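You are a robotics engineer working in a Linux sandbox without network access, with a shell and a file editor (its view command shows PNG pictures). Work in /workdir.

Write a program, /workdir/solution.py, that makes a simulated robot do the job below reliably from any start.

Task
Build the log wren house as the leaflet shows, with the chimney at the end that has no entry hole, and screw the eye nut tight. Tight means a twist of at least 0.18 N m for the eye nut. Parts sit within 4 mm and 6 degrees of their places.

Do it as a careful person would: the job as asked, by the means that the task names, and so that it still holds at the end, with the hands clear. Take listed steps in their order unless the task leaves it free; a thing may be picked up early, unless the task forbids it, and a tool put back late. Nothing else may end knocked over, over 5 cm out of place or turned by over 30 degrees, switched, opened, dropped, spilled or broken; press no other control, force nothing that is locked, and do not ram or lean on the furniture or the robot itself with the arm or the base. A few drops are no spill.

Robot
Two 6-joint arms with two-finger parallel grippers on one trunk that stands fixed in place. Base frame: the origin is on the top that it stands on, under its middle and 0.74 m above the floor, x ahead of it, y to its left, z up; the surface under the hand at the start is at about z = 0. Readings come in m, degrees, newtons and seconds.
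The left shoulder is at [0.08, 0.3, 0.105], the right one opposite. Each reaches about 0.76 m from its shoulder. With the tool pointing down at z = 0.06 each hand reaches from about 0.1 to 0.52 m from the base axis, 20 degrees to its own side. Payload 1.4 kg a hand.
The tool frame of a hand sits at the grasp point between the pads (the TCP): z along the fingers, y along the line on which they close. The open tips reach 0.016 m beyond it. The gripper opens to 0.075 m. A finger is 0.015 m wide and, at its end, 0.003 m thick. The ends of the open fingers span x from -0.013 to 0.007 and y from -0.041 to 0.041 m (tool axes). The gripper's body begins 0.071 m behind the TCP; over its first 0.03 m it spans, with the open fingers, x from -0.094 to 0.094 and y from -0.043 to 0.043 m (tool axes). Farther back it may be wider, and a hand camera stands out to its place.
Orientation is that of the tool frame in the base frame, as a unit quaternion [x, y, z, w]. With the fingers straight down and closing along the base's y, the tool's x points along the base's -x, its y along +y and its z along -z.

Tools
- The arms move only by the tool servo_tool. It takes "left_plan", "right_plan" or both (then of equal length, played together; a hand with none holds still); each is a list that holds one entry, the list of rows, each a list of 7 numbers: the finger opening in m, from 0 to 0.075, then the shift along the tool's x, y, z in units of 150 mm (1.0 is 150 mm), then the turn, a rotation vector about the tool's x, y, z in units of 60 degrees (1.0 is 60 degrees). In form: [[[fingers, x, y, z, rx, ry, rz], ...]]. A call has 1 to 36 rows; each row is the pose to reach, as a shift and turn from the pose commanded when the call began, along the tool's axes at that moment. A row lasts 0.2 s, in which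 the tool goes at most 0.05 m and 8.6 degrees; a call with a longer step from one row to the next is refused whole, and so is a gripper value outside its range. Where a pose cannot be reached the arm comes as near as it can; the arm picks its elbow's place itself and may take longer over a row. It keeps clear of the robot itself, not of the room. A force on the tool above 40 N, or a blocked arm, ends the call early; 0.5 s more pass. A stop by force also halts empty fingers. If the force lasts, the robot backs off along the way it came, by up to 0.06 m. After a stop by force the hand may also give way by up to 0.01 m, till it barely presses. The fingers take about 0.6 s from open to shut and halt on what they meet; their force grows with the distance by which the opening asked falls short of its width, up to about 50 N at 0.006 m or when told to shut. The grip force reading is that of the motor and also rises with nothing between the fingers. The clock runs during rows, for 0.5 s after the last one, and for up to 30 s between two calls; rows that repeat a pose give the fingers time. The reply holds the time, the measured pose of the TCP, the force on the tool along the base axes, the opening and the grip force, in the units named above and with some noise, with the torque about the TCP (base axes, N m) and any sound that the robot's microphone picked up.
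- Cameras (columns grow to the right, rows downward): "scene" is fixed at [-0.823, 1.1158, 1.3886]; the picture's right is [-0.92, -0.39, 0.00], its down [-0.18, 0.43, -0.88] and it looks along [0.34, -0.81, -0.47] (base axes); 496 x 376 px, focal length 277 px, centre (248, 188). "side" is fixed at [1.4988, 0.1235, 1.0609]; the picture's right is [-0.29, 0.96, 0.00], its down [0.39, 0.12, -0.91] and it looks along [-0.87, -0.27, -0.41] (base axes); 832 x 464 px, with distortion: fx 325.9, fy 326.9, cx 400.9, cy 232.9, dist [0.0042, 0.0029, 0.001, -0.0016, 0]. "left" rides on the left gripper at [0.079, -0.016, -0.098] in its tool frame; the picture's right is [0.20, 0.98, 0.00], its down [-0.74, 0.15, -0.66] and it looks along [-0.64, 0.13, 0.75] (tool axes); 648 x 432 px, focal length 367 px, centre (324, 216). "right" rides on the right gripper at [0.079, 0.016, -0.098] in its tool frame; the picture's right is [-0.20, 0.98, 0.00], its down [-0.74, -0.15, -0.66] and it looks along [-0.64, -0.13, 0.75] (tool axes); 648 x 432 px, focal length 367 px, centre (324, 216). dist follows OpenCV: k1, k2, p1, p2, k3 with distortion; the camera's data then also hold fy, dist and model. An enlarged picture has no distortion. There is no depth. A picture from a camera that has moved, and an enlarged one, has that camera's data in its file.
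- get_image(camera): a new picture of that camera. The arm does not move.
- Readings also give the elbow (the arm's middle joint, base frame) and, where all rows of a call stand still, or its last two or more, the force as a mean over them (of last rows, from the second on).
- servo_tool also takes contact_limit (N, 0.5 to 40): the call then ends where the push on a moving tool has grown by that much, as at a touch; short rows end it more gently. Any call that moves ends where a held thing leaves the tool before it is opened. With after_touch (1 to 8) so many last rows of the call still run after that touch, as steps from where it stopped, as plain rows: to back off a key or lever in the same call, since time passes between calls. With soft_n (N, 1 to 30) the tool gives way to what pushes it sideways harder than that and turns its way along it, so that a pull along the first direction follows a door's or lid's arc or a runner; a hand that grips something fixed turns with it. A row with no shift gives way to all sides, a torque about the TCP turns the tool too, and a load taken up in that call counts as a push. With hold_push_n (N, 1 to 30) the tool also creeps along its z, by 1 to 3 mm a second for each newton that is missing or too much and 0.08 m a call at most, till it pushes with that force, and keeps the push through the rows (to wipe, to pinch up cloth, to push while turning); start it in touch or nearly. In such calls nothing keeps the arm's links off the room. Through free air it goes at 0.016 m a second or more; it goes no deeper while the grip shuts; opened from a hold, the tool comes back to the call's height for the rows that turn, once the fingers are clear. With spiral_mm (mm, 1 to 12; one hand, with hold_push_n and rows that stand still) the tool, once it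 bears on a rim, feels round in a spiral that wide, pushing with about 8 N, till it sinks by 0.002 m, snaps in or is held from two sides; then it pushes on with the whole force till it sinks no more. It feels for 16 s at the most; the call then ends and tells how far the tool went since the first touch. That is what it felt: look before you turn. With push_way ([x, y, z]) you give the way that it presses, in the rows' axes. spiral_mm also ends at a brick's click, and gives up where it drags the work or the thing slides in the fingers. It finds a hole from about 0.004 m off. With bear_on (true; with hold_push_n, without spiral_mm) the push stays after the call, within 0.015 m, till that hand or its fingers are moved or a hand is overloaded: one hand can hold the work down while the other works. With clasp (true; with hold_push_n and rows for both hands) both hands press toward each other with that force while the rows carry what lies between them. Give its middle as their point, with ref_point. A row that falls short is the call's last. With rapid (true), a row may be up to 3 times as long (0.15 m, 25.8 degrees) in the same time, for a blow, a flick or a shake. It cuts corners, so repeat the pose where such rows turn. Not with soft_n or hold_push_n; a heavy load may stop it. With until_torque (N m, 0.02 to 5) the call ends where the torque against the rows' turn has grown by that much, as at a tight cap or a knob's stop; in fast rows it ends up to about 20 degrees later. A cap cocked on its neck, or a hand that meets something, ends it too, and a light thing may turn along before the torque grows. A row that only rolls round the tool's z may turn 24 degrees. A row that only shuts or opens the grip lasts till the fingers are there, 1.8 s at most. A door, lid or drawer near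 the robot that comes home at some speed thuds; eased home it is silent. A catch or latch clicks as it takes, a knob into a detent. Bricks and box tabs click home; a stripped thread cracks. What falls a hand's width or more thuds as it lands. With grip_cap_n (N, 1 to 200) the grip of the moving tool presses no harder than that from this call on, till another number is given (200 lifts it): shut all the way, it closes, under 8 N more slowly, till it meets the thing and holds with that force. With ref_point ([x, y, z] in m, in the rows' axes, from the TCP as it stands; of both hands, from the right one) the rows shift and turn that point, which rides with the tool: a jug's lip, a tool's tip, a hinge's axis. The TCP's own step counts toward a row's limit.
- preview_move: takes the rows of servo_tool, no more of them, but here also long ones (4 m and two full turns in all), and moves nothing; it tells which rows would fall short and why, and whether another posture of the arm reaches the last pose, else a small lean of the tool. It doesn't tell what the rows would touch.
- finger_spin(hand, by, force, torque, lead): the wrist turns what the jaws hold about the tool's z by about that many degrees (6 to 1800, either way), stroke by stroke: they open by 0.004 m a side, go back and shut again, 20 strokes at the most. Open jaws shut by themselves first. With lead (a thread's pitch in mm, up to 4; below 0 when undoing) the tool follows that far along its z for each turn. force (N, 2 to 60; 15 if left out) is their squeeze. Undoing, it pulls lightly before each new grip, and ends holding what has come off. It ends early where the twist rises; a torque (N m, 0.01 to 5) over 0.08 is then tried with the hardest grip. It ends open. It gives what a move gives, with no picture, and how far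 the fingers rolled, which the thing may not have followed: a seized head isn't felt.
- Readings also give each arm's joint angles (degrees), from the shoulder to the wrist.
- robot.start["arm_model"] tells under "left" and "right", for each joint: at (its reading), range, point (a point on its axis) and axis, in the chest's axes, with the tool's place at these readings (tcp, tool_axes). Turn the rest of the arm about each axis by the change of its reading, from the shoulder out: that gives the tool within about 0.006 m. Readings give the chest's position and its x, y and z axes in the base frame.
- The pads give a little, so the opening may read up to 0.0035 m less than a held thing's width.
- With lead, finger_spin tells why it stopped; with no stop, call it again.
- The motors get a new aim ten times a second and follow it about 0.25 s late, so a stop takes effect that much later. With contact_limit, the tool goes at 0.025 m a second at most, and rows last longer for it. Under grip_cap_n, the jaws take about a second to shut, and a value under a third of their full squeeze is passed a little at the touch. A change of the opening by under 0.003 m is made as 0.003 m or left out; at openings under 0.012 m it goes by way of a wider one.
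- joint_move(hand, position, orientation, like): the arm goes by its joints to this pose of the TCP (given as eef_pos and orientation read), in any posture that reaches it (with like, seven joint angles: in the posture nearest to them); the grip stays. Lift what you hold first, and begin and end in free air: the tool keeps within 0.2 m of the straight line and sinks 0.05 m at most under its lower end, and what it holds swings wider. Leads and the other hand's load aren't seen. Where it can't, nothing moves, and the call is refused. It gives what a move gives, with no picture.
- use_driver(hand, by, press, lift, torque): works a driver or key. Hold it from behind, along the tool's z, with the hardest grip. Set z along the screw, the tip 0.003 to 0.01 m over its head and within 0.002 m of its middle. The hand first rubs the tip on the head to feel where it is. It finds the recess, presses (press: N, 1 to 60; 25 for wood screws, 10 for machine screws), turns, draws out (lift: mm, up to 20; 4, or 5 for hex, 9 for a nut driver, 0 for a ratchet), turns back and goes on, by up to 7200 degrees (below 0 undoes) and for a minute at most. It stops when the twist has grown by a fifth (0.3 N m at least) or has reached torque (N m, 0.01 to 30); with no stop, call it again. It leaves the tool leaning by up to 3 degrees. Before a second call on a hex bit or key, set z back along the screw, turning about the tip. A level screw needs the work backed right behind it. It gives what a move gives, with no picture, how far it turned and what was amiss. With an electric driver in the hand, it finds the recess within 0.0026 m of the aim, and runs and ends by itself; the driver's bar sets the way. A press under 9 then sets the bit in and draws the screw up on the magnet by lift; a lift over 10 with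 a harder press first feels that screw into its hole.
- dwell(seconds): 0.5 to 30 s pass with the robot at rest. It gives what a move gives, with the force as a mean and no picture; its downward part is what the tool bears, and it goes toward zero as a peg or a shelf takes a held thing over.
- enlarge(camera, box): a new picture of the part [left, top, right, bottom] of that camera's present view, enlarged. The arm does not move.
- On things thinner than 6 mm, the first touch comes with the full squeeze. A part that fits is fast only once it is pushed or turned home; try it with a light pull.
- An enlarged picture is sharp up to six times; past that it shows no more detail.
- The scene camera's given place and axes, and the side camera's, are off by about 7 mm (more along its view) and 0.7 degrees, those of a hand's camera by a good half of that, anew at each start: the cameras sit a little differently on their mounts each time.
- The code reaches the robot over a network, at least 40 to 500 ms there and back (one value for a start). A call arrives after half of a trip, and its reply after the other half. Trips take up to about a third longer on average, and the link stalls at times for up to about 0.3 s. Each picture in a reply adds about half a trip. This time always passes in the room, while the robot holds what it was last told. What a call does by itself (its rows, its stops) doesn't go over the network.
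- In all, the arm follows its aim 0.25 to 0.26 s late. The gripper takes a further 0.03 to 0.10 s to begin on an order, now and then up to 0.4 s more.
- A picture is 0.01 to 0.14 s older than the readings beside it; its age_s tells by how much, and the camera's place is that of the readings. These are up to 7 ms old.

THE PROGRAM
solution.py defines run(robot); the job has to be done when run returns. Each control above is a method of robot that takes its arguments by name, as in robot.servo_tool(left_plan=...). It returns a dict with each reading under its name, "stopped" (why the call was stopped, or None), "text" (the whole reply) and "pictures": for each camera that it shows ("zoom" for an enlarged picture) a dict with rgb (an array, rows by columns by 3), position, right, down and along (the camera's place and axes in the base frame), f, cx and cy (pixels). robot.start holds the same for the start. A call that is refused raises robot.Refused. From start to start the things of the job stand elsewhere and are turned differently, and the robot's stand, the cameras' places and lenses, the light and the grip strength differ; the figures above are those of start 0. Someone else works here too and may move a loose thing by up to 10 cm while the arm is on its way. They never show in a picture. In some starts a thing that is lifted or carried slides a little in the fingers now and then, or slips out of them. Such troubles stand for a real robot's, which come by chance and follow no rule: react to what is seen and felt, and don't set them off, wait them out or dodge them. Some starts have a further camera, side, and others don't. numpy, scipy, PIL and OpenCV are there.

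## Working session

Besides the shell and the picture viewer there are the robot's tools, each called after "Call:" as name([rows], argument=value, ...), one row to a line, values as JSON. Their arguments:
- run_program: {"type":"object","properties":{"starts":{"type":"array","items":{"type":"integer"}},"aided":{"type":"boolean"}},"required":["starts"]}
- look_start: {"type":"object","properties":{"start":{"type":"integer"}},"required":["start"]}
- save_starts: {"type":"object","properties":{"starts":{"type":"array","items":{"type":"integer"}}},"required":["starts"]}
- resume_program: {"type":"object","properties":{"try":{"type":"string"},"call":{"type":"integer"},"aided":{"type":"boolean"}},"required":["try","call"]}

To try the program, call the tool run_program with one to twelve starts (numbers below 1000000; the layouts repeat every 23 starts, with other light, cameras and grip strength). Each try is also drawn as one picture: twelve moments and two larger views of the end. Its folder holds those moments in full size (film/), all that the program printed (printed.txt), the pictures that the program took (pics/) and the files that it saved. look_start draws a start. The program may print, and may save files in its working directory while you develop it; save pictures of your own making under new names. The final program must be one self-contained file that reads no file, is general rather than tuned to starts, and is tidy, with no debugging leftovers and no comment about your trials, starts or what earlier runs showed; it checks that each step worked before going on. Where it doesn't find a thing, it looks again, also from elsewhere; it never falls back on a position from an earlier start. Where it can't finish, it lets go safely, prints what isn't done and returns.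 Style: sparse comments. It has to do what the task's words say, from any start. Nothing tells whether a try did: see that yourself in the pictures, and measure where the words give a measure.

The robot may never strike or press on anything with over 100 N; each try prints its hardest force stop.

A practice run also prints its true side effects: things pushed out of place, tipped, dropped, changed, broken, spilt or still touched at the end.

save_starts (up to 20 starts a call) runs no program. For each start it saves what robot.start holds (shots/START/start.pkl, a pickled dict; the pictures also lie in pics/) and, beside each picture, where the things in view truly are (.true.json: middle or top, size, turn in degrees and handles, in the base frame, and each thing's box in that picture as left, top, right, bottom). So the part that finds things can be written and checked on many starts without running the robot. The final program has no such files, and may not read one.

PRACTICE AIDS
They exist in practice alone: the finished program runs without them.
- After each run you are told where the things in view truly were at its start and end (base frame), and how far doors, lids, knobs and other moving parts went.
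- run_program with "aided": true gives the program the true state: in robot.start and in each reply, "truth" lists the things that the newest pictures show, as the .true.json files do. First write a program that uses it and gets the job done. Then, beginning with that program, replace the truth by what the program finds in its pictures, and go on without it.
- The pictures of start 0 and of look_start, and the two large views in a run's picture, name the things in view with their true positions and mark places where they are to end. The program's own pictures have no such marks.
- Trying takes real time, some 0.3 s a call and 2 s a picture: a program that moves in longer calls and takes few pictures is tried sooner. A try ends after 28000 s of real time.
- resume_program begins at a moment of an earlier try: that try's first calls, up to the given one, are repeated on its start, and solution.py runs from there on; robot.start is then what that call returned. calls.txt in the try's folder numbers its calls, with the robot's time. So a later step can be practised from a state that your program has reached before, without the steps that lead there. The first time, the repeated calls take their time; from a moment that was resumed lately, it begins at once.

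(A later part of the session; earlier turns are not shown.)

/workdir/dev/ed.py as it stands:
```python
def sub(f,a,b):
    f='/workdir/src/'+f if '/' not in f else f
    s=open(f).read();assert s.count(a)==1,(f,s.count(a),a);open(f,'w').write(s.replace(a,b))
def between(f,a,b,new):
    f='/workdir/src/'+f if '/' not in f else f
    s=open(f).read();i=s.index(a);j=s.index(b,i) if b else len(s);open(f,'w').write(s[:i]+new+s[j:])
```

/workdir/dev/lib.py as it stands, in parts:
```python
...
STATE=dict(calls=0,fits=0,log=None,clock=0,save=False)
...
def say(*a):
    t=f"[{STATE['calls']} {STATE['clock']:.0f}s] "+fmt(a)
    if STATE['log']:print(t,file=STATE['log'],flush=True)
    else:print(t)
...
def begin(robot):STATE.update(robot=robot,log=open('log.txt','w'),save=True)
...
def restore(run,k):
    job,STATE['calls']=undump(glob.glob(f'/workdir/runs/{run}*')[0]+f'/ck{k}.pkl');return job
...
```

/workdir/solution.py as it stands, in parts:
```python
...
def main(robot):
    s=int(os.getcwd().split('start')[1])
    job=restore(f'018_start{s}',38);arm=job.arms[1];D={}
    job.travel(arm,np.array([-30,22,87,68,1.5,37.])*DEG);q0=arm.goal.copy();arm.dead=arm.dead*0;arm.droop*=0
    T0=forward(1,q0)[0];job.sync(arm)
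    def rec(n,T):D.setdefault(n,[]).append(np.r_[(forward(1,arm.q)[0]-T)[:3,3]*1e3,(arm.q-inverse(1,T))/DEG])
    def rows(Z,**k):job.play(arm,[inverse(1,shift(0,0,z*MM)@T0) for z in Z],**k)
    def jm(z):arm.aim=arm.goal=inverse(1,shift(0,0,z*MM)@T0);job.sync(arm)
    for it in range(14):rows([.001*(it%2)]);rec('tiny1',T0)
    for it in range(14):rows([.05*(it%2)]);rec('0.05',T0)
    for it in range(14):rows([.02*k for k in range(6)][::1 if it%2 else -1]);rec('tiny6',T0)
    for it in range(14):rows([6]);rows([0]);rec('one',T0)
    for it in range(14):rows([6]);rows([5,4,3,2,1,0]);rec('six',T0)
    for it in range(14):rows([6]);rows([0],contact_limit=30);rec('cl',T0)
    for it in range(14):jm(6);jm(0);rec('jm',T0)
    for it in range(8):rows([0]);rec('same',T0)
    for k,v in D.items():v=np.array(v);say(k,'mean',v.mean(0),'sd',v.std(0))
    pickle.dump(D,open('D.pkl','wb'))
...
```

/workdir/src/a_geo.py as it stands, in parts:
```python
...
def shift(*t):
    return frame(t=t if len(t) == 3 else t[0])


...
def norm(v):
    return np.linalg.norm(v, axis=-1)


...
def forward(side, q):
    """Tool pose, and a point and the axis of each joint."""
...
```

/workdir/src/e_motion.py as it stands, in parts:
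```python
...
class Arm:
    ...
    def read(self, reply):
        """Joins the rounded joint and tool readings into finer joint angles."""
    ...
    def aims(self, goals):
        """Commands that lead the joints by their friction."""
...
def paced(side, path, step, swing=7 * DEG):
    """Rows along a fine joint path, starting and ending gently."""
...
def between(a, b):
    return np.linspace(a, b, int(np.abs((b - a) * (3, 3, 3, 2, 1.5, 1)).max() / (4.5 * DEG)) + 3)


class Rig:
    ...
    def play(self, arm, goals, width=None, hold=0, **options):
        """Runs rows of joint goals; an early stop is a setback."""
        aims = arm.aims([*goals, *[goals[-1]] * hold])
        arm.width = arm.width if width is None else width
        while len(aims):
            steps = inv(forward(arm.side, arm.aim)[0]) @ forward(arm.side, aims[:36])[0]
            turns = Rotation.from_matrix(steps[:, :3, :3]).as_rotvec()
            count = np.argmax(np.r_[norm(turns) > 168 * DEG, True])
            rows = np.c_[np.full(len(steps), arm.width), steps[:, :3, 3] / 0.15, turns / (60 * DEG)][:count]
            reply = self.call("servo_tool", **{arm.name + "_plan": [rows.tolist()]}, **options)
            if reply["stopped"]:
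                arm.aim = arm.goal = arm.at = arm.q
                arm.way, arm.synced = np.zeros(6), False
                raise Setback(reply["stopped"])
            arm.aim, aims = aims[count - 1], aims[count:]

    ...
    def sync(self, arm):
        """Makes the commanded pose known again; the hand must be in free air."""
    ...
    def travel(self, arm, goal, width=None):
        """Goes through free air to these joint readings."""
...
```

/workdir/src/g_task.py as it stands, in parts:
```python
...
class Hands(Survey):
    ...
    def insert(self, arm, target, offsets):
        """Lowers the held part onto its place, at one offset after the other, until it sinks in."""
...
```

Call:
resume_program(try="018_start13", call=38)

```text
start 13: the program ran to its end; ended at 243 s after 165 calls; force stops 0; side effects: none; picture: runs/023_start13/film.png
truly, at the start (base frame, m): notched log middle [0.174, 0.175, 0.011], turned -102.0 degrees; notched log middle [0.283, 0.212, 0.011], turned -93.0 degrees; notched log middle [0.334, 0.206, 0.011], turned -95.0 degrees; notched log middle [0.38, 0.219, 0.011], turned -90.0 degrees; notched log middle [0.106, -0.106, 0.011], turned 111.0 degrees; notched log middle [0.433, 0.249, 0.011], turned 93.0 degrees; notched log middle [0.513, 0.198, 0.011], turned -94.0 degrees; notched log middle [0.213, -0.106, 0.011], turned -83.0 degrees; notched log middle [0.49, -0.205, 0.011], turned -94.0 degrees; notched log middle [0.329, -0.162, 0.011], turned -87.0 degrees; notched log middle [0.382, -0.197, 0.011], turned -95.0 degrees; notched log middle [0.439, -0.182, 0.011], turned -84.0 degrees; entry gable middle [0.632, 0.353, 0.035], turned -41.0 degrees; plain gable middle [0.547, 0.008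, 0.035], turned 83.0 degrees; roof board middle [0.239, 0.371, 0.011], turned -89.0 degrees; roof board middle [0.254, -0.337, 0.011], turned -93.0 degrees
truly, at the end (base frame, m): notched log middle [0.174, 0.175, 0.011], turned -102.0 degrees; notched log middle [0.283, 0.212, 0.011], turned -93.0 degrees; notched log middle [0.334, 0.206, 0.011], turned -95.0 degrees; notched log middle [0.38, 0.219, 0.011], turned -90.0 degrees; notched log middle [0.106, -0.106, 0.011], turned 111.0 degrees; notched log middle [0.433, 0.249, 0.011], turned 93.0 degrees; notched log middle [0.513, 0.198, 0.011], turned -94.0 degrees; notched log middle [0.213, -0.106, 0.011], turned -83.0 degrees; notched log middle [0.49, -0.205, 0.011], turned -94.0 degrees; notched log middle [0.329, -0.162, 0.011], turned -87.0 degrees; notched log middle [0.382, -0.197, 0.011], turned -95.0 degrees; notched log middle [0.439, -0.182, 0.011], turned -84.0 degrees; entry gable middle [0.632, 0.353, 0.035], turned -41.0 degrees; plain gable middle [0.547, 0.008, 0.035], turned 83.0 degrees; roof board middle [0.239, 0.371, 0.011], turned -89.0 degrees; roof board middle [0.254, -0.337, 0.011], turned -93.0 degrees
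```

```bash
cd /workdir/dev; cat ../runs/023*/log.txt
```

```text
[203 243s] tiny1 mean [-0.37  0.19 -0.26  0.01 -0.13  0.24 -0.16 -0.01 -0.08] sd [0.09 0.07 0.06 0.01 0.01 0.02 0.01 0.02 0.  ]
[203 243s] 0.05 mean [-0.45  0.24 -0.36  0.02 -0.13  0.26 -0.16 -0.02 -0.08] sd [0.01 0.01 0.04 0.   0.01 0.02 0.02 0.   0.  ]
[203 243s] tiny6 mean [-0.49  0.21 -0.4   0.01 -0.15  0.29 -0.19 -0.02 -0.08] sd [0.04 0.04 0.   0.01 0.   0.   0.   0.   0.  ]
[203 243s] one mean [-1.31  0.72  1.3   0.01 -0.11 -0.12  0.48 -0.   -0.1 ] sd [0.39 0.3  0.44 0.06 0.02 0.12 0.06 0.03 0.02]
[203 243s] six mean [-1.2   0.62  1.04  0.01 -0.12 -0.05  0.37 -0.02 -0.1 ] sd [0.28 0.29 0.4  0.06 0.02 0.1  0.08 0.02 0.02]
[203 243s] cl mean [-1.51  1.08  1.02  0.05 -0.14 -0.01  0.44 -0.01 -0.1 ] sd [0.36 0.34 0.31 0.06 0.03 0.09 0.05 0.02 0.02]
[203 243s] jm mean [-1.45  0.76  1.13 -0.   -0.13 -0.05  0.44 -0.01 -0.09] sd [0.35 0.36 0.36 0.04 0.04 0.13 0.05 0.03 0.02]
[203 243s] same mean [-1.07  0.21  0.79 -0.03 -0.1  -0.04  0.29 -0.03 -0.1 ] sd [0.09 0.06 0.08 0.   0.01 0.03 0.02 0.   0.  ]
```

```bash
cd /workdir; python - <<'E'
s=open('solution.py').read()
i=s.index("    for it in range(14):rows([.001");j=s.index("    for k,v in D.items()")
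s=s[:i]+'''    for n in (30,15,8,3):
        for it in range(10):
            rows([6,10]);rows([8,6,4,3,3]);rec(f'top{n}',shift(0,0,.003)@T0);rows(np.linspace(3,0,n+1)[1:]);rec(f'end{n}',T0)
        D[f'diff{n}']=np.array(D[f'end{n}'])-np.array(D[f'top{n}'])
'''+s[j:]
open('solution.py','w').write(s)
E
```

```text
(no output)
```

Call:
resume_program(try="018_start13", call=38)

```text
start 13: the program ran to its end; ended at 325 s after 123 calls; force stops 0; side effects: none; picture: runs/024_start13/film.png
truly, at the start (base frame, m): notched log middle [0.174, 0.175, 0.011], turned -102.0 degrees; notched log middle [0.283, 0.212, 0.011], turned -93.0 degrees; notched log middle [0.334, 0.206, 0.011], turned -95.0 degrees; notched log middle [0.38, 0.219, 0.011], turned -90.0 degrees; notched log middle [0.106, -0.106, 0.011], turned 111.0 degrees; notched log middle [0.433, 0.249, 0.011], turned 93.0 degrees; notched log middle [0.513, 0.198, 0.011], turned -94.0 degrees; notched log middle [0.213, -0.106, 0.011], turned -83.0 degrees; notched log middle [0.49, -0.205, 0.011], turned -94.0 degrees; notched log middle [0.329, -0.162, 0.011], turned -87.0 degrees; notched log middle [0.382, -0.197, 0.011], turned -95.0 degrees; notched log middle [0.439, -0.182, 0.011], turned -84.0 degrees; entry gable middle [0.632, 0.353, 0.035], turned -41.0 degrees; plain gable middle [0.547, 0.008, 0.035], turned 83.0 degrees; roof board middle [0.239, 0.371, 0.011], turned -89.0 degrees; roof board middle [0.254, -0.337, 0.011], turned -93.0 degrees
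truly, at the end (base frame, m): notched log middle [0.174, 0.175, 0.011], turned -102.0 degrees; notched log middle [0.283, 0.212, 0.011], turned -93.0 degrees; notched log middle [0.334, 0.206, 0.011], turned -95.0 degrees; notched log middle [0.38, 0.219, 0.011], turned -90.0 degrees; notched log middle [0.106, -0.106, 0.011], turned 111.0 degrees; notched log middle [0.433, 0.249, 0.011], turned 93.0 degrees; notched log middle [0.513, 0.198, 0.011], turned -94.0 degrees; notched log middle [0.213, -0.106, 0.011], turned -83.0 degrees; notched log middle [0.49, -0.205, 0.011], turned -94.0 degrees; notched log middle [0.329, -0.162, 0.011], turned -87.0 degrees; notched log middle [0.382, -0.197, 0.011], turned -95.0 degrees; notched log middle [0.439, -0.182, 0.011], turned -84.0 degrees; entry gable middle [0.632, 0.353, 0.035], turned -41.0 degrees; plain gable middle [0.547, 0.008, 0.035], turned 83.0 degrees; roof board middle [0.239, 0.371, 0.011], turned -89.0 degrees; roof board middle [0.254, -0.337, 0.011], turned -93.0 degrees
```

```bash
cd /workdir/dev; cat ../runs/024*/log.txt
```

```text
[161 324s] top30 mean [-1.44  0.26  0.55  0.01 -0.08 -0.02  0.35 -0.19  0.01] sd [0.34 0.17 0.44 0.05 0.04 0.11 0.07 0.02 0.02]
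[161 324s] end30 mean [-1.42  0.43  0.92  0.04 -0.1  -0.07  0.43 -0.2   0.  ] sd [0.4  0.19 0.44 0.04 0.03 0.14 0.08 0.02 0.02]
[161 324s] diff30 mean [ 0.03  0.18  0.37  0.03 -0.02 -0.06  0.08 -0.   -0.01] sd [0.38 0.26 0.42 0.06 0.04 0.11 0.08 0.03 0.03]
[161 324s] top15 mean [-2.26 -0.07  0.19 -0.11 -0.15  0.18  0.29 -0.19 -0.01] sd [0.48 0.27 0.43 0.04 0.05 0.14 0.05 0.02 0.02]
[161 324s] end15 mean [-2.23  0.02  0.63 -0.09 -0.19  0.12  0.36 -0.19  0.  ] sd [0.36 0.18 0.41 0.03 0.04 0.13 0.07 0.02 0.01]
[161 324s] diff15 mean [ 0.03  0.1   0.44  0.01 -0.04 -0.05  0.07 -0.    0.01] sd [0.43 0.34 0.6  0.04 0.04 0.18 0.1  0.02 0.02]
[161 324s] top8 mean [-3.14 -0.45  0.3  -0.23 -0.31  0.36  0.24 -0.18 -0.08] sd [0.32 0.16 0.33 0.03 0.04 0.11 0.06 0.01 0.02]
[161 324s] end8 mean [-3.35 -0.12  0.48 -0.2  -0.34  0.38  0.31 -0.18 -0.08] sd [0.36 0.25 0.45 0.03 0.04 0.12 0.06 0.01 0.02]
[161 324s] diff8 mean [-0.21  0.33  0.18  0.03 -0.04  0.01  0.07  0.   -0.01] sd [0.48 0.25 0.64 0.04 0.03 0.17 0.11 0.01 0.02]
[161 324s] top3 mean [-3.9  -0.74  0.05 -0.33 -0.42  0.58  0.14 -0.18 -0.12] sd [0.41 0.16 0.39 0.04 0.04 0.13 0.07 0.02 0.03]
[161 324s] end3 mean [-4.18 -0.43  0.37 -0.31 -0.47  0.57  0.24 -0.18 -0.12] sd [0.18 0.31 0.37 0.05 0.03 0.08 0.05 0.01 0.03]
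[161 324s] diff3 mean [-0.28  0.31  0.33  0.02 -0.05 -0.    0.1   0.    0.  ] sd [0.41 0.35 0.58 0.06 0.02 0.15 0.09 0.02 0.02]
```

```bash
cd /workdir; python - <<'E'
import sys;sys.path.insert(0,'dev')
from ed import *
sub('e_motion.py','''            steps = inv(forward(arm.side, arm.aim)[0]) @ forward(arm.side, aims[:36])[0]
            turns = Rotation.from_matrix(steps[:, :3, :3]).as_rotvec()
            count = np.argmax(np.r_[norm(turns) > 168 * DEG, True])
            rows = np.c_[np.full(len(steps), arm.width), steps[:, :3, 3] / 0.15, turns / (60 * DEG)][:count]
''','''            # Rows count from the commanded pose, but along the axes of the measured one.
            start, poses, axes = (forward(arm.side, q)[0][..., :3, :] for q in (arm.aim, aims[:36], arm.q))
            shifts = (poses[:, :, 3] - start[:, 3]) @ (axes if STATE.get('v', 2) > 0 else start)[:, :3]
            turns = Rotation.from_matrix(poses[:, :, :3] @ start[:, :3].T).as_rotvec() @ (axes if STATE.get('v', 2) > 1 else start)[:, :3]
            count = np.argmax(np.r_[norm(turns) > 168 * DEG, True])
            rows = np.c_[np.full(len(poses), arm.width), shifts / 0.15, turns / (60 * DEG)][:count]
''')
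E
cat > solution.py <<'E'
import sys;sys.path.insert(0,'/workdir/dev')
from mech import *
def main(robot):
    job=restore(f'018_start13',38);arm=job.arms[1];arm.learn=lambda *a:0;arm.droop*=0
    A=np.array([-10,15,87,68,1.5,37.])*DEG;B=np.array([15,5,100,50,30,-40.])*DEG;C=np.array([10,10,80,70,-30,10.])*DEG
    def drift():
        d=arm.dead;arm.dead=d*0;R=[]
        for s in(1,-1,1,-1):job.play(arm,[A+s*2*DEG,A+s*DEG,A+s*.4*DEG,A],hold=1);R.append(arm.q-A)
        arm.dead=d;r=np.mean(R,0);return r/DEG,(forward(1,A+r)[0]-forward(1,A)[0])[:3,3]*1e3
    job.travel(arm,A)
    for v in(0,1,2):
        STATE['v']=v;job.sync(arm);say(v,'before',*drift())
        for it in range(5):
            for q in(B,C,A):job.play(arm,paced(1,between(arm.goal,q),.04),hold=1)
        say(v,'after ',*drift())
def run(robot):
    begin(robot)
    try:main(robot)
    except Exception:say(traceback.format_exc())
E
```

```text
(no output)
```

Call:
resume_program(try="018_start13", call=38)

```text
start 13: the program ran to its end; ended at 286 s after 74 calls; force stops 0; side effects: none; picture: runs/025_start13/film.png
truly, at the start (base frame, m): notched log middle [0.174, 0.175, 0.011], turned -102.0 degrees; notched log middle [0.283, 0.212, 0.011], turned -93.0 degrees; notched log middle [0.334, 0.206, 0.011], turned -95.0 degrees; notched log middle [0.38, 0.219, 0.011], turned -90.0 degrees; notched log middle [0.106, -0.106, 0.011], turned 111.0 degrees; notched log middle [0.433, 0.249, 0.011], turned 93.0 degrees; notched log middle [0.513, 0.198, 0.011], turned -94.0 degrees; notched log middle [0.213, -0.106, 0.011], turned -83.0 degrees; notched log middle [0.49, -0.205, 0.011], turned -94.0 degrees; notched log middle [0.329, -0.162, 0.011], turned -87.0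 degrees; notched log middle [0.382, -0.197, 0.011], turned -95.0 degrees; notched log middle [0.439, -0.182, 0.011], turned -84.0 degrees; entry gable middle [0.632, 0.353, 0.035], turned -41.0 degrees; plain gable middle [0.547, 0.008, 0.035], turned 83.0 degrees; roof board middle [0.239, 0.371, 0.011], turned -89.0 degrees; roof board middle [0.254, -0.337, 0.011], turned -93.0 degrees
truly, at the end (base frame, m): notched log middle [0.174, 0.175, 0.011], turned -102.0 degrees; notched log middle [0.283, 0.212, 0.011], turned -93.0 degrees; notched log middle [0.334, 0.206, 0.011], turned -95.0 degrees; notched log middle [0.38, 0.219, 0.011], turned -90.0 degrees; notched log middle [0.106, -0.106, 0.011], turned 111.0 degrees; notched log middle [0.433, 0.249, 0.011], turned 93.0 degrees; notched log middle [0.513, 0.198, 0.011], turned -94.0 degrees; notched log middle [0.213, -0.106, 0.011], turned -83.0 degrees; notched log middle [0.49, -0.205, 0.011], turned -94.0 degrees; notched log middle [0.329, -0.162, 0.011], turned -87.0 degrees; notched log middle [0.382, -0.197, 0.011], turned -95.0 degrees; notched log middle [0.439, -0.182, 0.011], turned -84.0 degrees; entry gable middle [0.632, 0.353, 0.035], turned -41.0 degrees; plain gable middle [0.547, 0.008, 0.035], turned 83.0 degrees; roof board middle [0.239, 0.371, 0.011], turned -89.0 degrees; roof board middle [0.254, -0.337, 0.011], turned -93.0 degrees
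```

```bash
cd /workdir/dev; cat ../runs/025*/log.txt
```

```text
[45 90s] 0 before [ 0.02  0.17 -0.22  0.23 -0.05 -0.04] [-0.03 -0.05  0.  ]
[64 151s] 0 after  [-0.02  0.02 -0.02  0.08 -0.07 -0.05] [-0.31 -0.27 -0.11]
[69 158s] 1 before [ 0.01  0.07 -0.1   0.17 -0.07 -0.06] [-0.34 -0.1  -0.02]
[88 218s] 1 after  [-0.58  3.5  -5.12  1.73  0.08 -0.58] [13.83 -6.29  2.46]
[93 225s] 2 before [-0.08 -0.    0.03  0.02 -0.   -0.02] [-0.28 -0.47 -0.15]
[112 286s] 2 after  [ 1.16 -4.67  6.01 -8.87 -4.81  6.73] [13.46 -5.16  0.69]
```

```bash
cd /workdir; ls; ls src dev runs; wc -l src/*.py; cat src/e_motion.py
```

```text
dev
pics
runs
shots
solution.py
src
start0
v
dev:
__pycache__
boot.py
cal.py
cal1.pkl
cal1f.pkl
cal2.pkl
cal6.pkl
dimfit.py
ed.py
fake.py
fitkin.py
gen2.py
genviews.py
genviews2.py
grip_views.pkl
guard.pkl
kin.py
kin0.py
lib.py
mech.py
plane.py
plot.py
scene1.pkl
sfm.py
sheet.py
show.py
t1.py
t10.py
t11.py
t12.py
t13.py
t14.py
t15.py
t16.py
t17.py
t18.py
t19.py
t2.py
t20.py
t21.py
t22.py
t23.py
t24.py
t25.py
t26.py
t27.py
t28.py
t29.py
t3.py
t30.py
t31.py
t32.py
t33.py
t34.py
t35.py
t36.py
t4.py
t5.py
t6.py
t7.py
t8.py
t9.py
truecam.py
views.pkl

runs:
002_start1
003_start1
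004_start1
005_start1
005_start2
005_start6
006_start1
007_start1
008_start1
009_start1
010_start1
011_start1
012_start1
013_start1
014_start1
015_start1
016_start1
017_start0
017_start10
017_start13
017_start2
017_start4
017_start7
018_start0
018_start13
018_start2
018_start4
019_start0
020_start0
021_start13
022_start13
023_start13
024_start13
025_start13

src:
a_geo.py
b_shapes.py
c_vision.py
d_detect.py
e_motion.py
f_look.py
f_survey.py
g_task.py
  158 src/a_geo.py
  254 src/b_shapes.py
  336 src/c_vision.py
  147 src/d_detect.py
  256 src/e_motion.py
   64 src/f_look.py
  218 src/f_survey.py
  203 src/g_task.py
 1636 total
# ---------------------------------------------------------------- moving

OPEN = 0.075
ROOM = 18 * MM


class Setback(Exception):
    """A step went otherwise than planned."""


class Arm:
    def __init__(self, side, reply):
        self.side, self.name, self.model = side, "left" if side > 0 else "right", ArmModel(side)
        self.held, self.width, self.synced = None, OPEN, False
        self.slack, self.way, self.droop = np.zeros((3, 6))
        self.dead = np.array([0, 0.11, 0.07, 0.36, 0.48, 0.44]) * DEG
        self.read(reply)
        self.aim = self.goal = self.at = self.q

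    def read(self, reply):
        """Joins the rounded joint and tool readings into finer joint angles."""
        angles, position, quat, self.opening, self.torque = (np.array(reply[f"{self.name}_{key}"]) for key in (
            "joint angles", "eef_pos", "orientation", "grip_width", "ft_torque"))
        q = (np.delete(angles, 2) - (0, 0, 0, 0, 90, 0)) * DEG * (-self.side, 1, 1, 1, self.side, -self.side)
        T, points, axes = forward(self.side, q)
        A = np.r_[np.eye(6) / (0.03 * DEG), cross(axes, T[:3, 3] - points).T / (0.05 * MM), axes.T / (0.035 * DEG)]
        b = np.r_[np.zeros(6), (position - T[:3, 3]) / (0.05 * MM),
                  rotvec(Rotation.from_quat(quat).as_matrix() @ T[:3, :3].T) / (0.035 * DEG)]
        self.q = q + np.linalg.lstsq(A, b, rcond=None)[0]

    def chain(self, q=None):
        q = self.q if q is None else q
        return self.model.chain(q, self.model.error(q) + self.slack)

    def pose(self, q=None):
        return self.chain(q)[0]

    def joints(self, T):
        return self.model.joints(T) - self.slack

    def balls(self, q, opening, load=None):
        """Centres and radii of the balls that cover the load, the hand and the arm."""
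        T, points, axes = self.chain(q)
        hand = hand_balls(opening)
        if load is not None:
            hand = np.r_[np.insert(load, 3, 0, axis=1), hand]
        centres, radii = arm_balls(self.side, T, points, axes)
        return np.concatenate([put(T, hand[:, :3]), centres], -2), np.r_[hand[:, 3], radii + 3 * MM]

    def load(self):
        return None if self.held is None else put(self.held.pose, self.held.shape.balls)

    def aims(self, goals):
        """Commands that lead the joints by their friction."""
        out = []
        for self.goal in goals:
            moved = np.abs(self.goal - self.at) > 0.1 * DEG
            self.way = np.where(moved, np.sign(self.goal - self.at), self.way)
            self.at = np.where(moved, self.goal, self.at)
            out.append(self.goal + self.dead * self.way + self.droop)
        return np.array(out)

    def learn(self, gain=0.3):
        """In free air, what is left of a move tells of the load, and of where the wrist has stuck."""
        wrist = np.arange(6) > 2
        miss = np.clip(self.goal - self.q, -0.6 * DEG, 0.6 * DEG)
        self.droop = 0.85 * self.droop + gain * miss * np.where(wrist, np.abs(self.way), 1)
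        self.at, self.way = np.where(wrist, self.q, self.at), np.where(wrist, 0, self.way)


def apart(centres, radii, others, sizes):
    """Least gap between each set of balls and another set."""
    squares = (centres ** 2).sum(-1)[..., None] + (others ** 2).sum(-1) - 2 * centres @ others.T
    return (np.sqrt(np.maximum(squares, 0)) - sizes).min(-1) - radii


def paced(side, path, step, swing=7 * DEG):
    """Rows along a fine joint path, starting and ending gently."""
    T = forward(side, path)[0]
    cosine = (np.einsum("nij,nij->n", T[1:, :3, :3], T[:-1, :3, :3]) - 1) / 2
    cost = np.maximum(norm(np.diff(T[:, :3, 3], axis=0)) / step, np.arccos(np.clip(cosine, -1, 1)) / swing)
    s = np.r_[0, np.cumsum(cost + 1e-9)]
    for n in itertools.count(1):
        speed = np.minimum(np.minimum(np.arange(n), np.arange(n)[::-1]) * 0.35 + 0.4, 1)
        if speed.sum() >= s[-1]:
            at = np.cumsum(speed) / speed.sum() * s[-1]
            return np.column_stack([np.interp(at, s, column) for column in path.T])


def between(a, b):
    return np.linspace(a, b, int(np.abs((b - a) * (3, 3, 3, 2, 1.5, 1)).max() / (4.5 * DEG)) + 3)


class Rig:
    """Both arms, and what is known to stand round them."""

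    def __init__(self, robot):
        self.robot, self.bodies, self.fixtures = robot, [], [Body("stand", np.eye(4))]
        self.arms = {side: Arm(side, robot.start) for side in (1, -1)}
        self.random = np.random.default_rng(0)

    def call(self, name, **arguments):
        reply = getattr(self.robot, name)(**arguments)
        note("call", name, arguments, reply)
        if "left_eef_pos" in reply:
            for arm in self.arms.values():
                arm.read(reply)
        return reply

    def standing(self):
        return [b for b in self.bodies if b.holder is None]

    def room(self, arm, Q, opening, load=None, skip=(), alone=False):
        """Least clearance of an arm and its load at each of the joint readings Q."""
        centres, radii = arm.balls(Q, opening, load)
        d = centres[..., 2] - radii
        low, high = centres.min((0, 1)) - 0.1, centres.max((0, 1)) + 0.1
        for body in self.standing() + self.fixtures:
            pose = body.pose
            middle = put(pose, body.shape.middle)
            if body not in skip and norm(middle - np.clip(middle, low, high)) < body.shape.radius:
                d = np.minimum(d, body.shape.distance(put(inv(pose), centres), radii + 2 * ROOM) - radii)
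        column = np.array([(0.06, 0.3 * arm.side, z) for z in (0.04, 0.1)])
        d[:, :-3] = np.minimum(d[:, :-3], apart(centres[:, :-3], radii[:-3], column, 0.06))
        d = np.minimum(d.min(1), fold_gap(arm.side, *forward(arm.side, Q)[:2]))
        if not alone:
            other = self.arms[-arm.side]
            others, sizes = other.balls(other.q, other.opening, other.load())
            some = (np.arange(len(sizes)) % 3 == 0) | (sizes > 0.012)
            others, sizes = others[some], sizes[some] + 3 * MM
            near = (apart(centres[:, ::4].reshape(1, -1, 3), 0, others, sizes).reshape(len(d), -1).min(1) < 0.13)
            if near.any():
                d[near] = np.minimum(d[near], apart(centres[near], radii, others, sizes).min(1))
        return d

    def play(self, arm, goals, width=None, hold=0, **options):
        """Runs rows of joint goals; an early stop is a setback."""
        aims = arm.aims([*goals, *[goals[-1]] * hold])
        arm.width = arm.width if width is None else width
        while len(aims):
            # Rows count from the commanded pose, but along the axes of the measured one.
            start, poses, axes = (forward(arm.side, q)[0][..., :3, :] for q in (arm.aim, aims[:36], arm.q))
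            shifts = (poses[:, :, 3] - start[:, 3]) @ (axes if STATE.get('v', 2) > 0 else start)[:, :3]
            turns = Rotation.from_matrix(poses[:, :, :3] @ start[:, :3].T).as_rotvec() @ (axes if STATE.get('v', 2) > 1 else start)[:, :3]
            count = np.argmax(np.r_[norm(turns) > 168 * DEG, True])
            rows = np.c_[np.full(len(poses), arm.width), shifts / 0.15, turns / (60 * DEG)][:count]
            reply = self.call("servo_tool", **{arm.name + "_plan": [rows.tolist()]}, **options)
            if reply["stopped"]:
                arm.aim = arm.goal = arm.at = arm.q
                arm.way, arm.synced = np.zeros(6), False
                raise Setback(reply["stopped"])
            arm.aim, aims = aims[count - 1], aims[count:]

    def grip(self, arm, width, **options):
        self.play(arm, [arm.goal], width, **options)

    def sync(self, arm):
        """Makes the commanded pose known again; the hand must be in free air."""
        T, q = forward(arm.side, arm.aim)[0], arm.aim / DEG
        like = np.insert(q * (-arm.side, 1, 1, 1, arm.side, -arm.side) + (0, 0, 0, 0, 90, 0), 2, 0)
        try:
            self.call("joint_move", hand=arm.name, position=T[:3, 3].tolist(), like=like.tolist(),
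                      orientation=Rotation.from_matrix(T[:3, :3]).as_quat().tolist())
            arm.synced = True
        except self.robot.Refused:
            pass

    def track(self, arm, poses, step, start=None):
        """Rows that carry the tool straight from pose to pose."""
        rows, here = [], arm.pose(arm.goal if start is None else start)
        for T in poses:
            path = arm.joints(np.array([blend(here, T, t) for t in np.linspace(0, 1, 9)]))
            if leeway(arm.side, path).min() < -8 * DEG:
                raise Setback("a straight move is out of reach")
            rows += list(paced(arm.side, path, step))
            here = T
        return rows

    def line(self, arm, *poses, step=20 * MM, **options):
        self.play(arm, self.track(arm, poses, step), **options)

    def steer(self, arm, point, where):
        """Moves a point of the tool a short way by the three stiff joints; the wrist stays where it has stuck."""
        T, points, axes = arm.chain()
        at = put(T, point)
        step = np.r_[np.linalg.solve(cross(axes[:3], at - points[:3]).T, where - at), 0, 0, 0]
        arm.way[3:] = 0
        self.play(arm, np.linspace(arm.goal, arm.goal + step, int(norm(where - at) / (2 * MM)) + 2)[1:], hold=1)

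    def escape(self, arm, q, opening):
        """Short steps from a tight spot toward the open."""
        way, load = [q], arm.load()
        room = self.room(arm, q[None], opening, load)[0]
        while room < 2 * ROOM and len(way) < 7:
            steps = self.random.normal(size=(80, 6)) * (1.5, 2, 3, 4, 4, 6) * DEG
            ends, middles = (self.room(arm, way[-1] + t * steps, opening, load) for t in (1, 0.5))
            ends[(middles < room - MM) | (leeway(arm.side, way[-1] + steps) < DEG)] = -1
            if ends.max() < room + MM:
                break
            room = ends.max()
            way.append(way[-1] + steps[ends.argmax()])
        return way

    def route(self, arm, goal, opening, wanted):
        """Corners of a short clear way in joint space, or None."""
        start, load, weight = arm.goal, arm.load(), np.array([3, 3, 3, 1.5, 1.5, 0.7])
        ends = np.array([start, goal])
        tips, tight = arm.pose(ends)[:, :3, 3], self.room(arm, ends, opening, load)

        def clear(Q):
            away = norm(arm.pose(Q)[:, None, :3, 3] - tips)
            need = np.minimum((tight - 0.25 * np.abs(tight) - MM + 0.15 * away).min(1), wanted)
            return self.room(arm, Q, opening, load) >= need

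        def passes(a, b):
            Q = between(a, b)
            return clear(Q[2::5]).all() and clear(Q).all()

        def straighten(way):
            far = next(k for k in range(len(way) - 1, 0, -1) if k == 1 or passes(way[0], way[k]))
            return [way[0], *(straighten(way[far:]) if far < len(way) - 1 else way[-1:])]

        if passes(start, goal):
            return [start, goal]
        low, high = joint_limits(arm.side)
        trees = [[[q], self.escape(arm, q, opening)] for q in ends]
        for spread in (3, 6, 10, 15, 22, 30, 40, 55):
            vias = start + self.random.random((90, 1)) * (goal - start)
            vias += self.random.normal(size=vias.shape) * spread * DEG * (0.7, 0.8, 1, 1.2, 1, 1)
            vias = np.clip(vias, np.maximum(low, (-9, -9, 24 * DEG, -9, -9, -9)) + 3 * DEG, high - 3 * DEG)
            vias = vias[clear(vias)]
            for via in vias[np.argsort(norm((vias - start) * weight) + norm((vias - goal) * weight))[:10]]:
                joined = []
                for tree in trees:
                    nearest = tree[1:2] + sorted(tree[:1] + tree[2:], key=lambda way: norm((way[-1] - via) * weight))[:2]
                    way = next((way for way in nearest if passes(way[-1], via)), None)
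                    if way is not None:
                        tree.append(way + [via])
                        joined.append(way)
                if len(joined) == 2:
                    return straighten(joined[0] + [via] + joined[1][::-1])
        return None

    def travel(self, arm, goal, width=None):
        """Goes through free air to these joint readings."""
        width = arm.width if width is None else width
        opening = arm.opening if arm.held else max(width, arm.opening)
        corners = self.route(arm, goal, opening, ROOM) or self.route(arm, goal, opening, 0.5 * ROOM)
        if corners is None:
            raise Setback("no clear way")
        if not arm.synced:
            self.sync(arm)
        arm.slack = np.zeros(6)
        rows = [q for a, b in zip(corners, corners[1:]) for q in paced(arm.side, between(a, b), 40 * MM)]
        self.play(arm, rows, width, hold=2)
        arm.learn(0.1)
```

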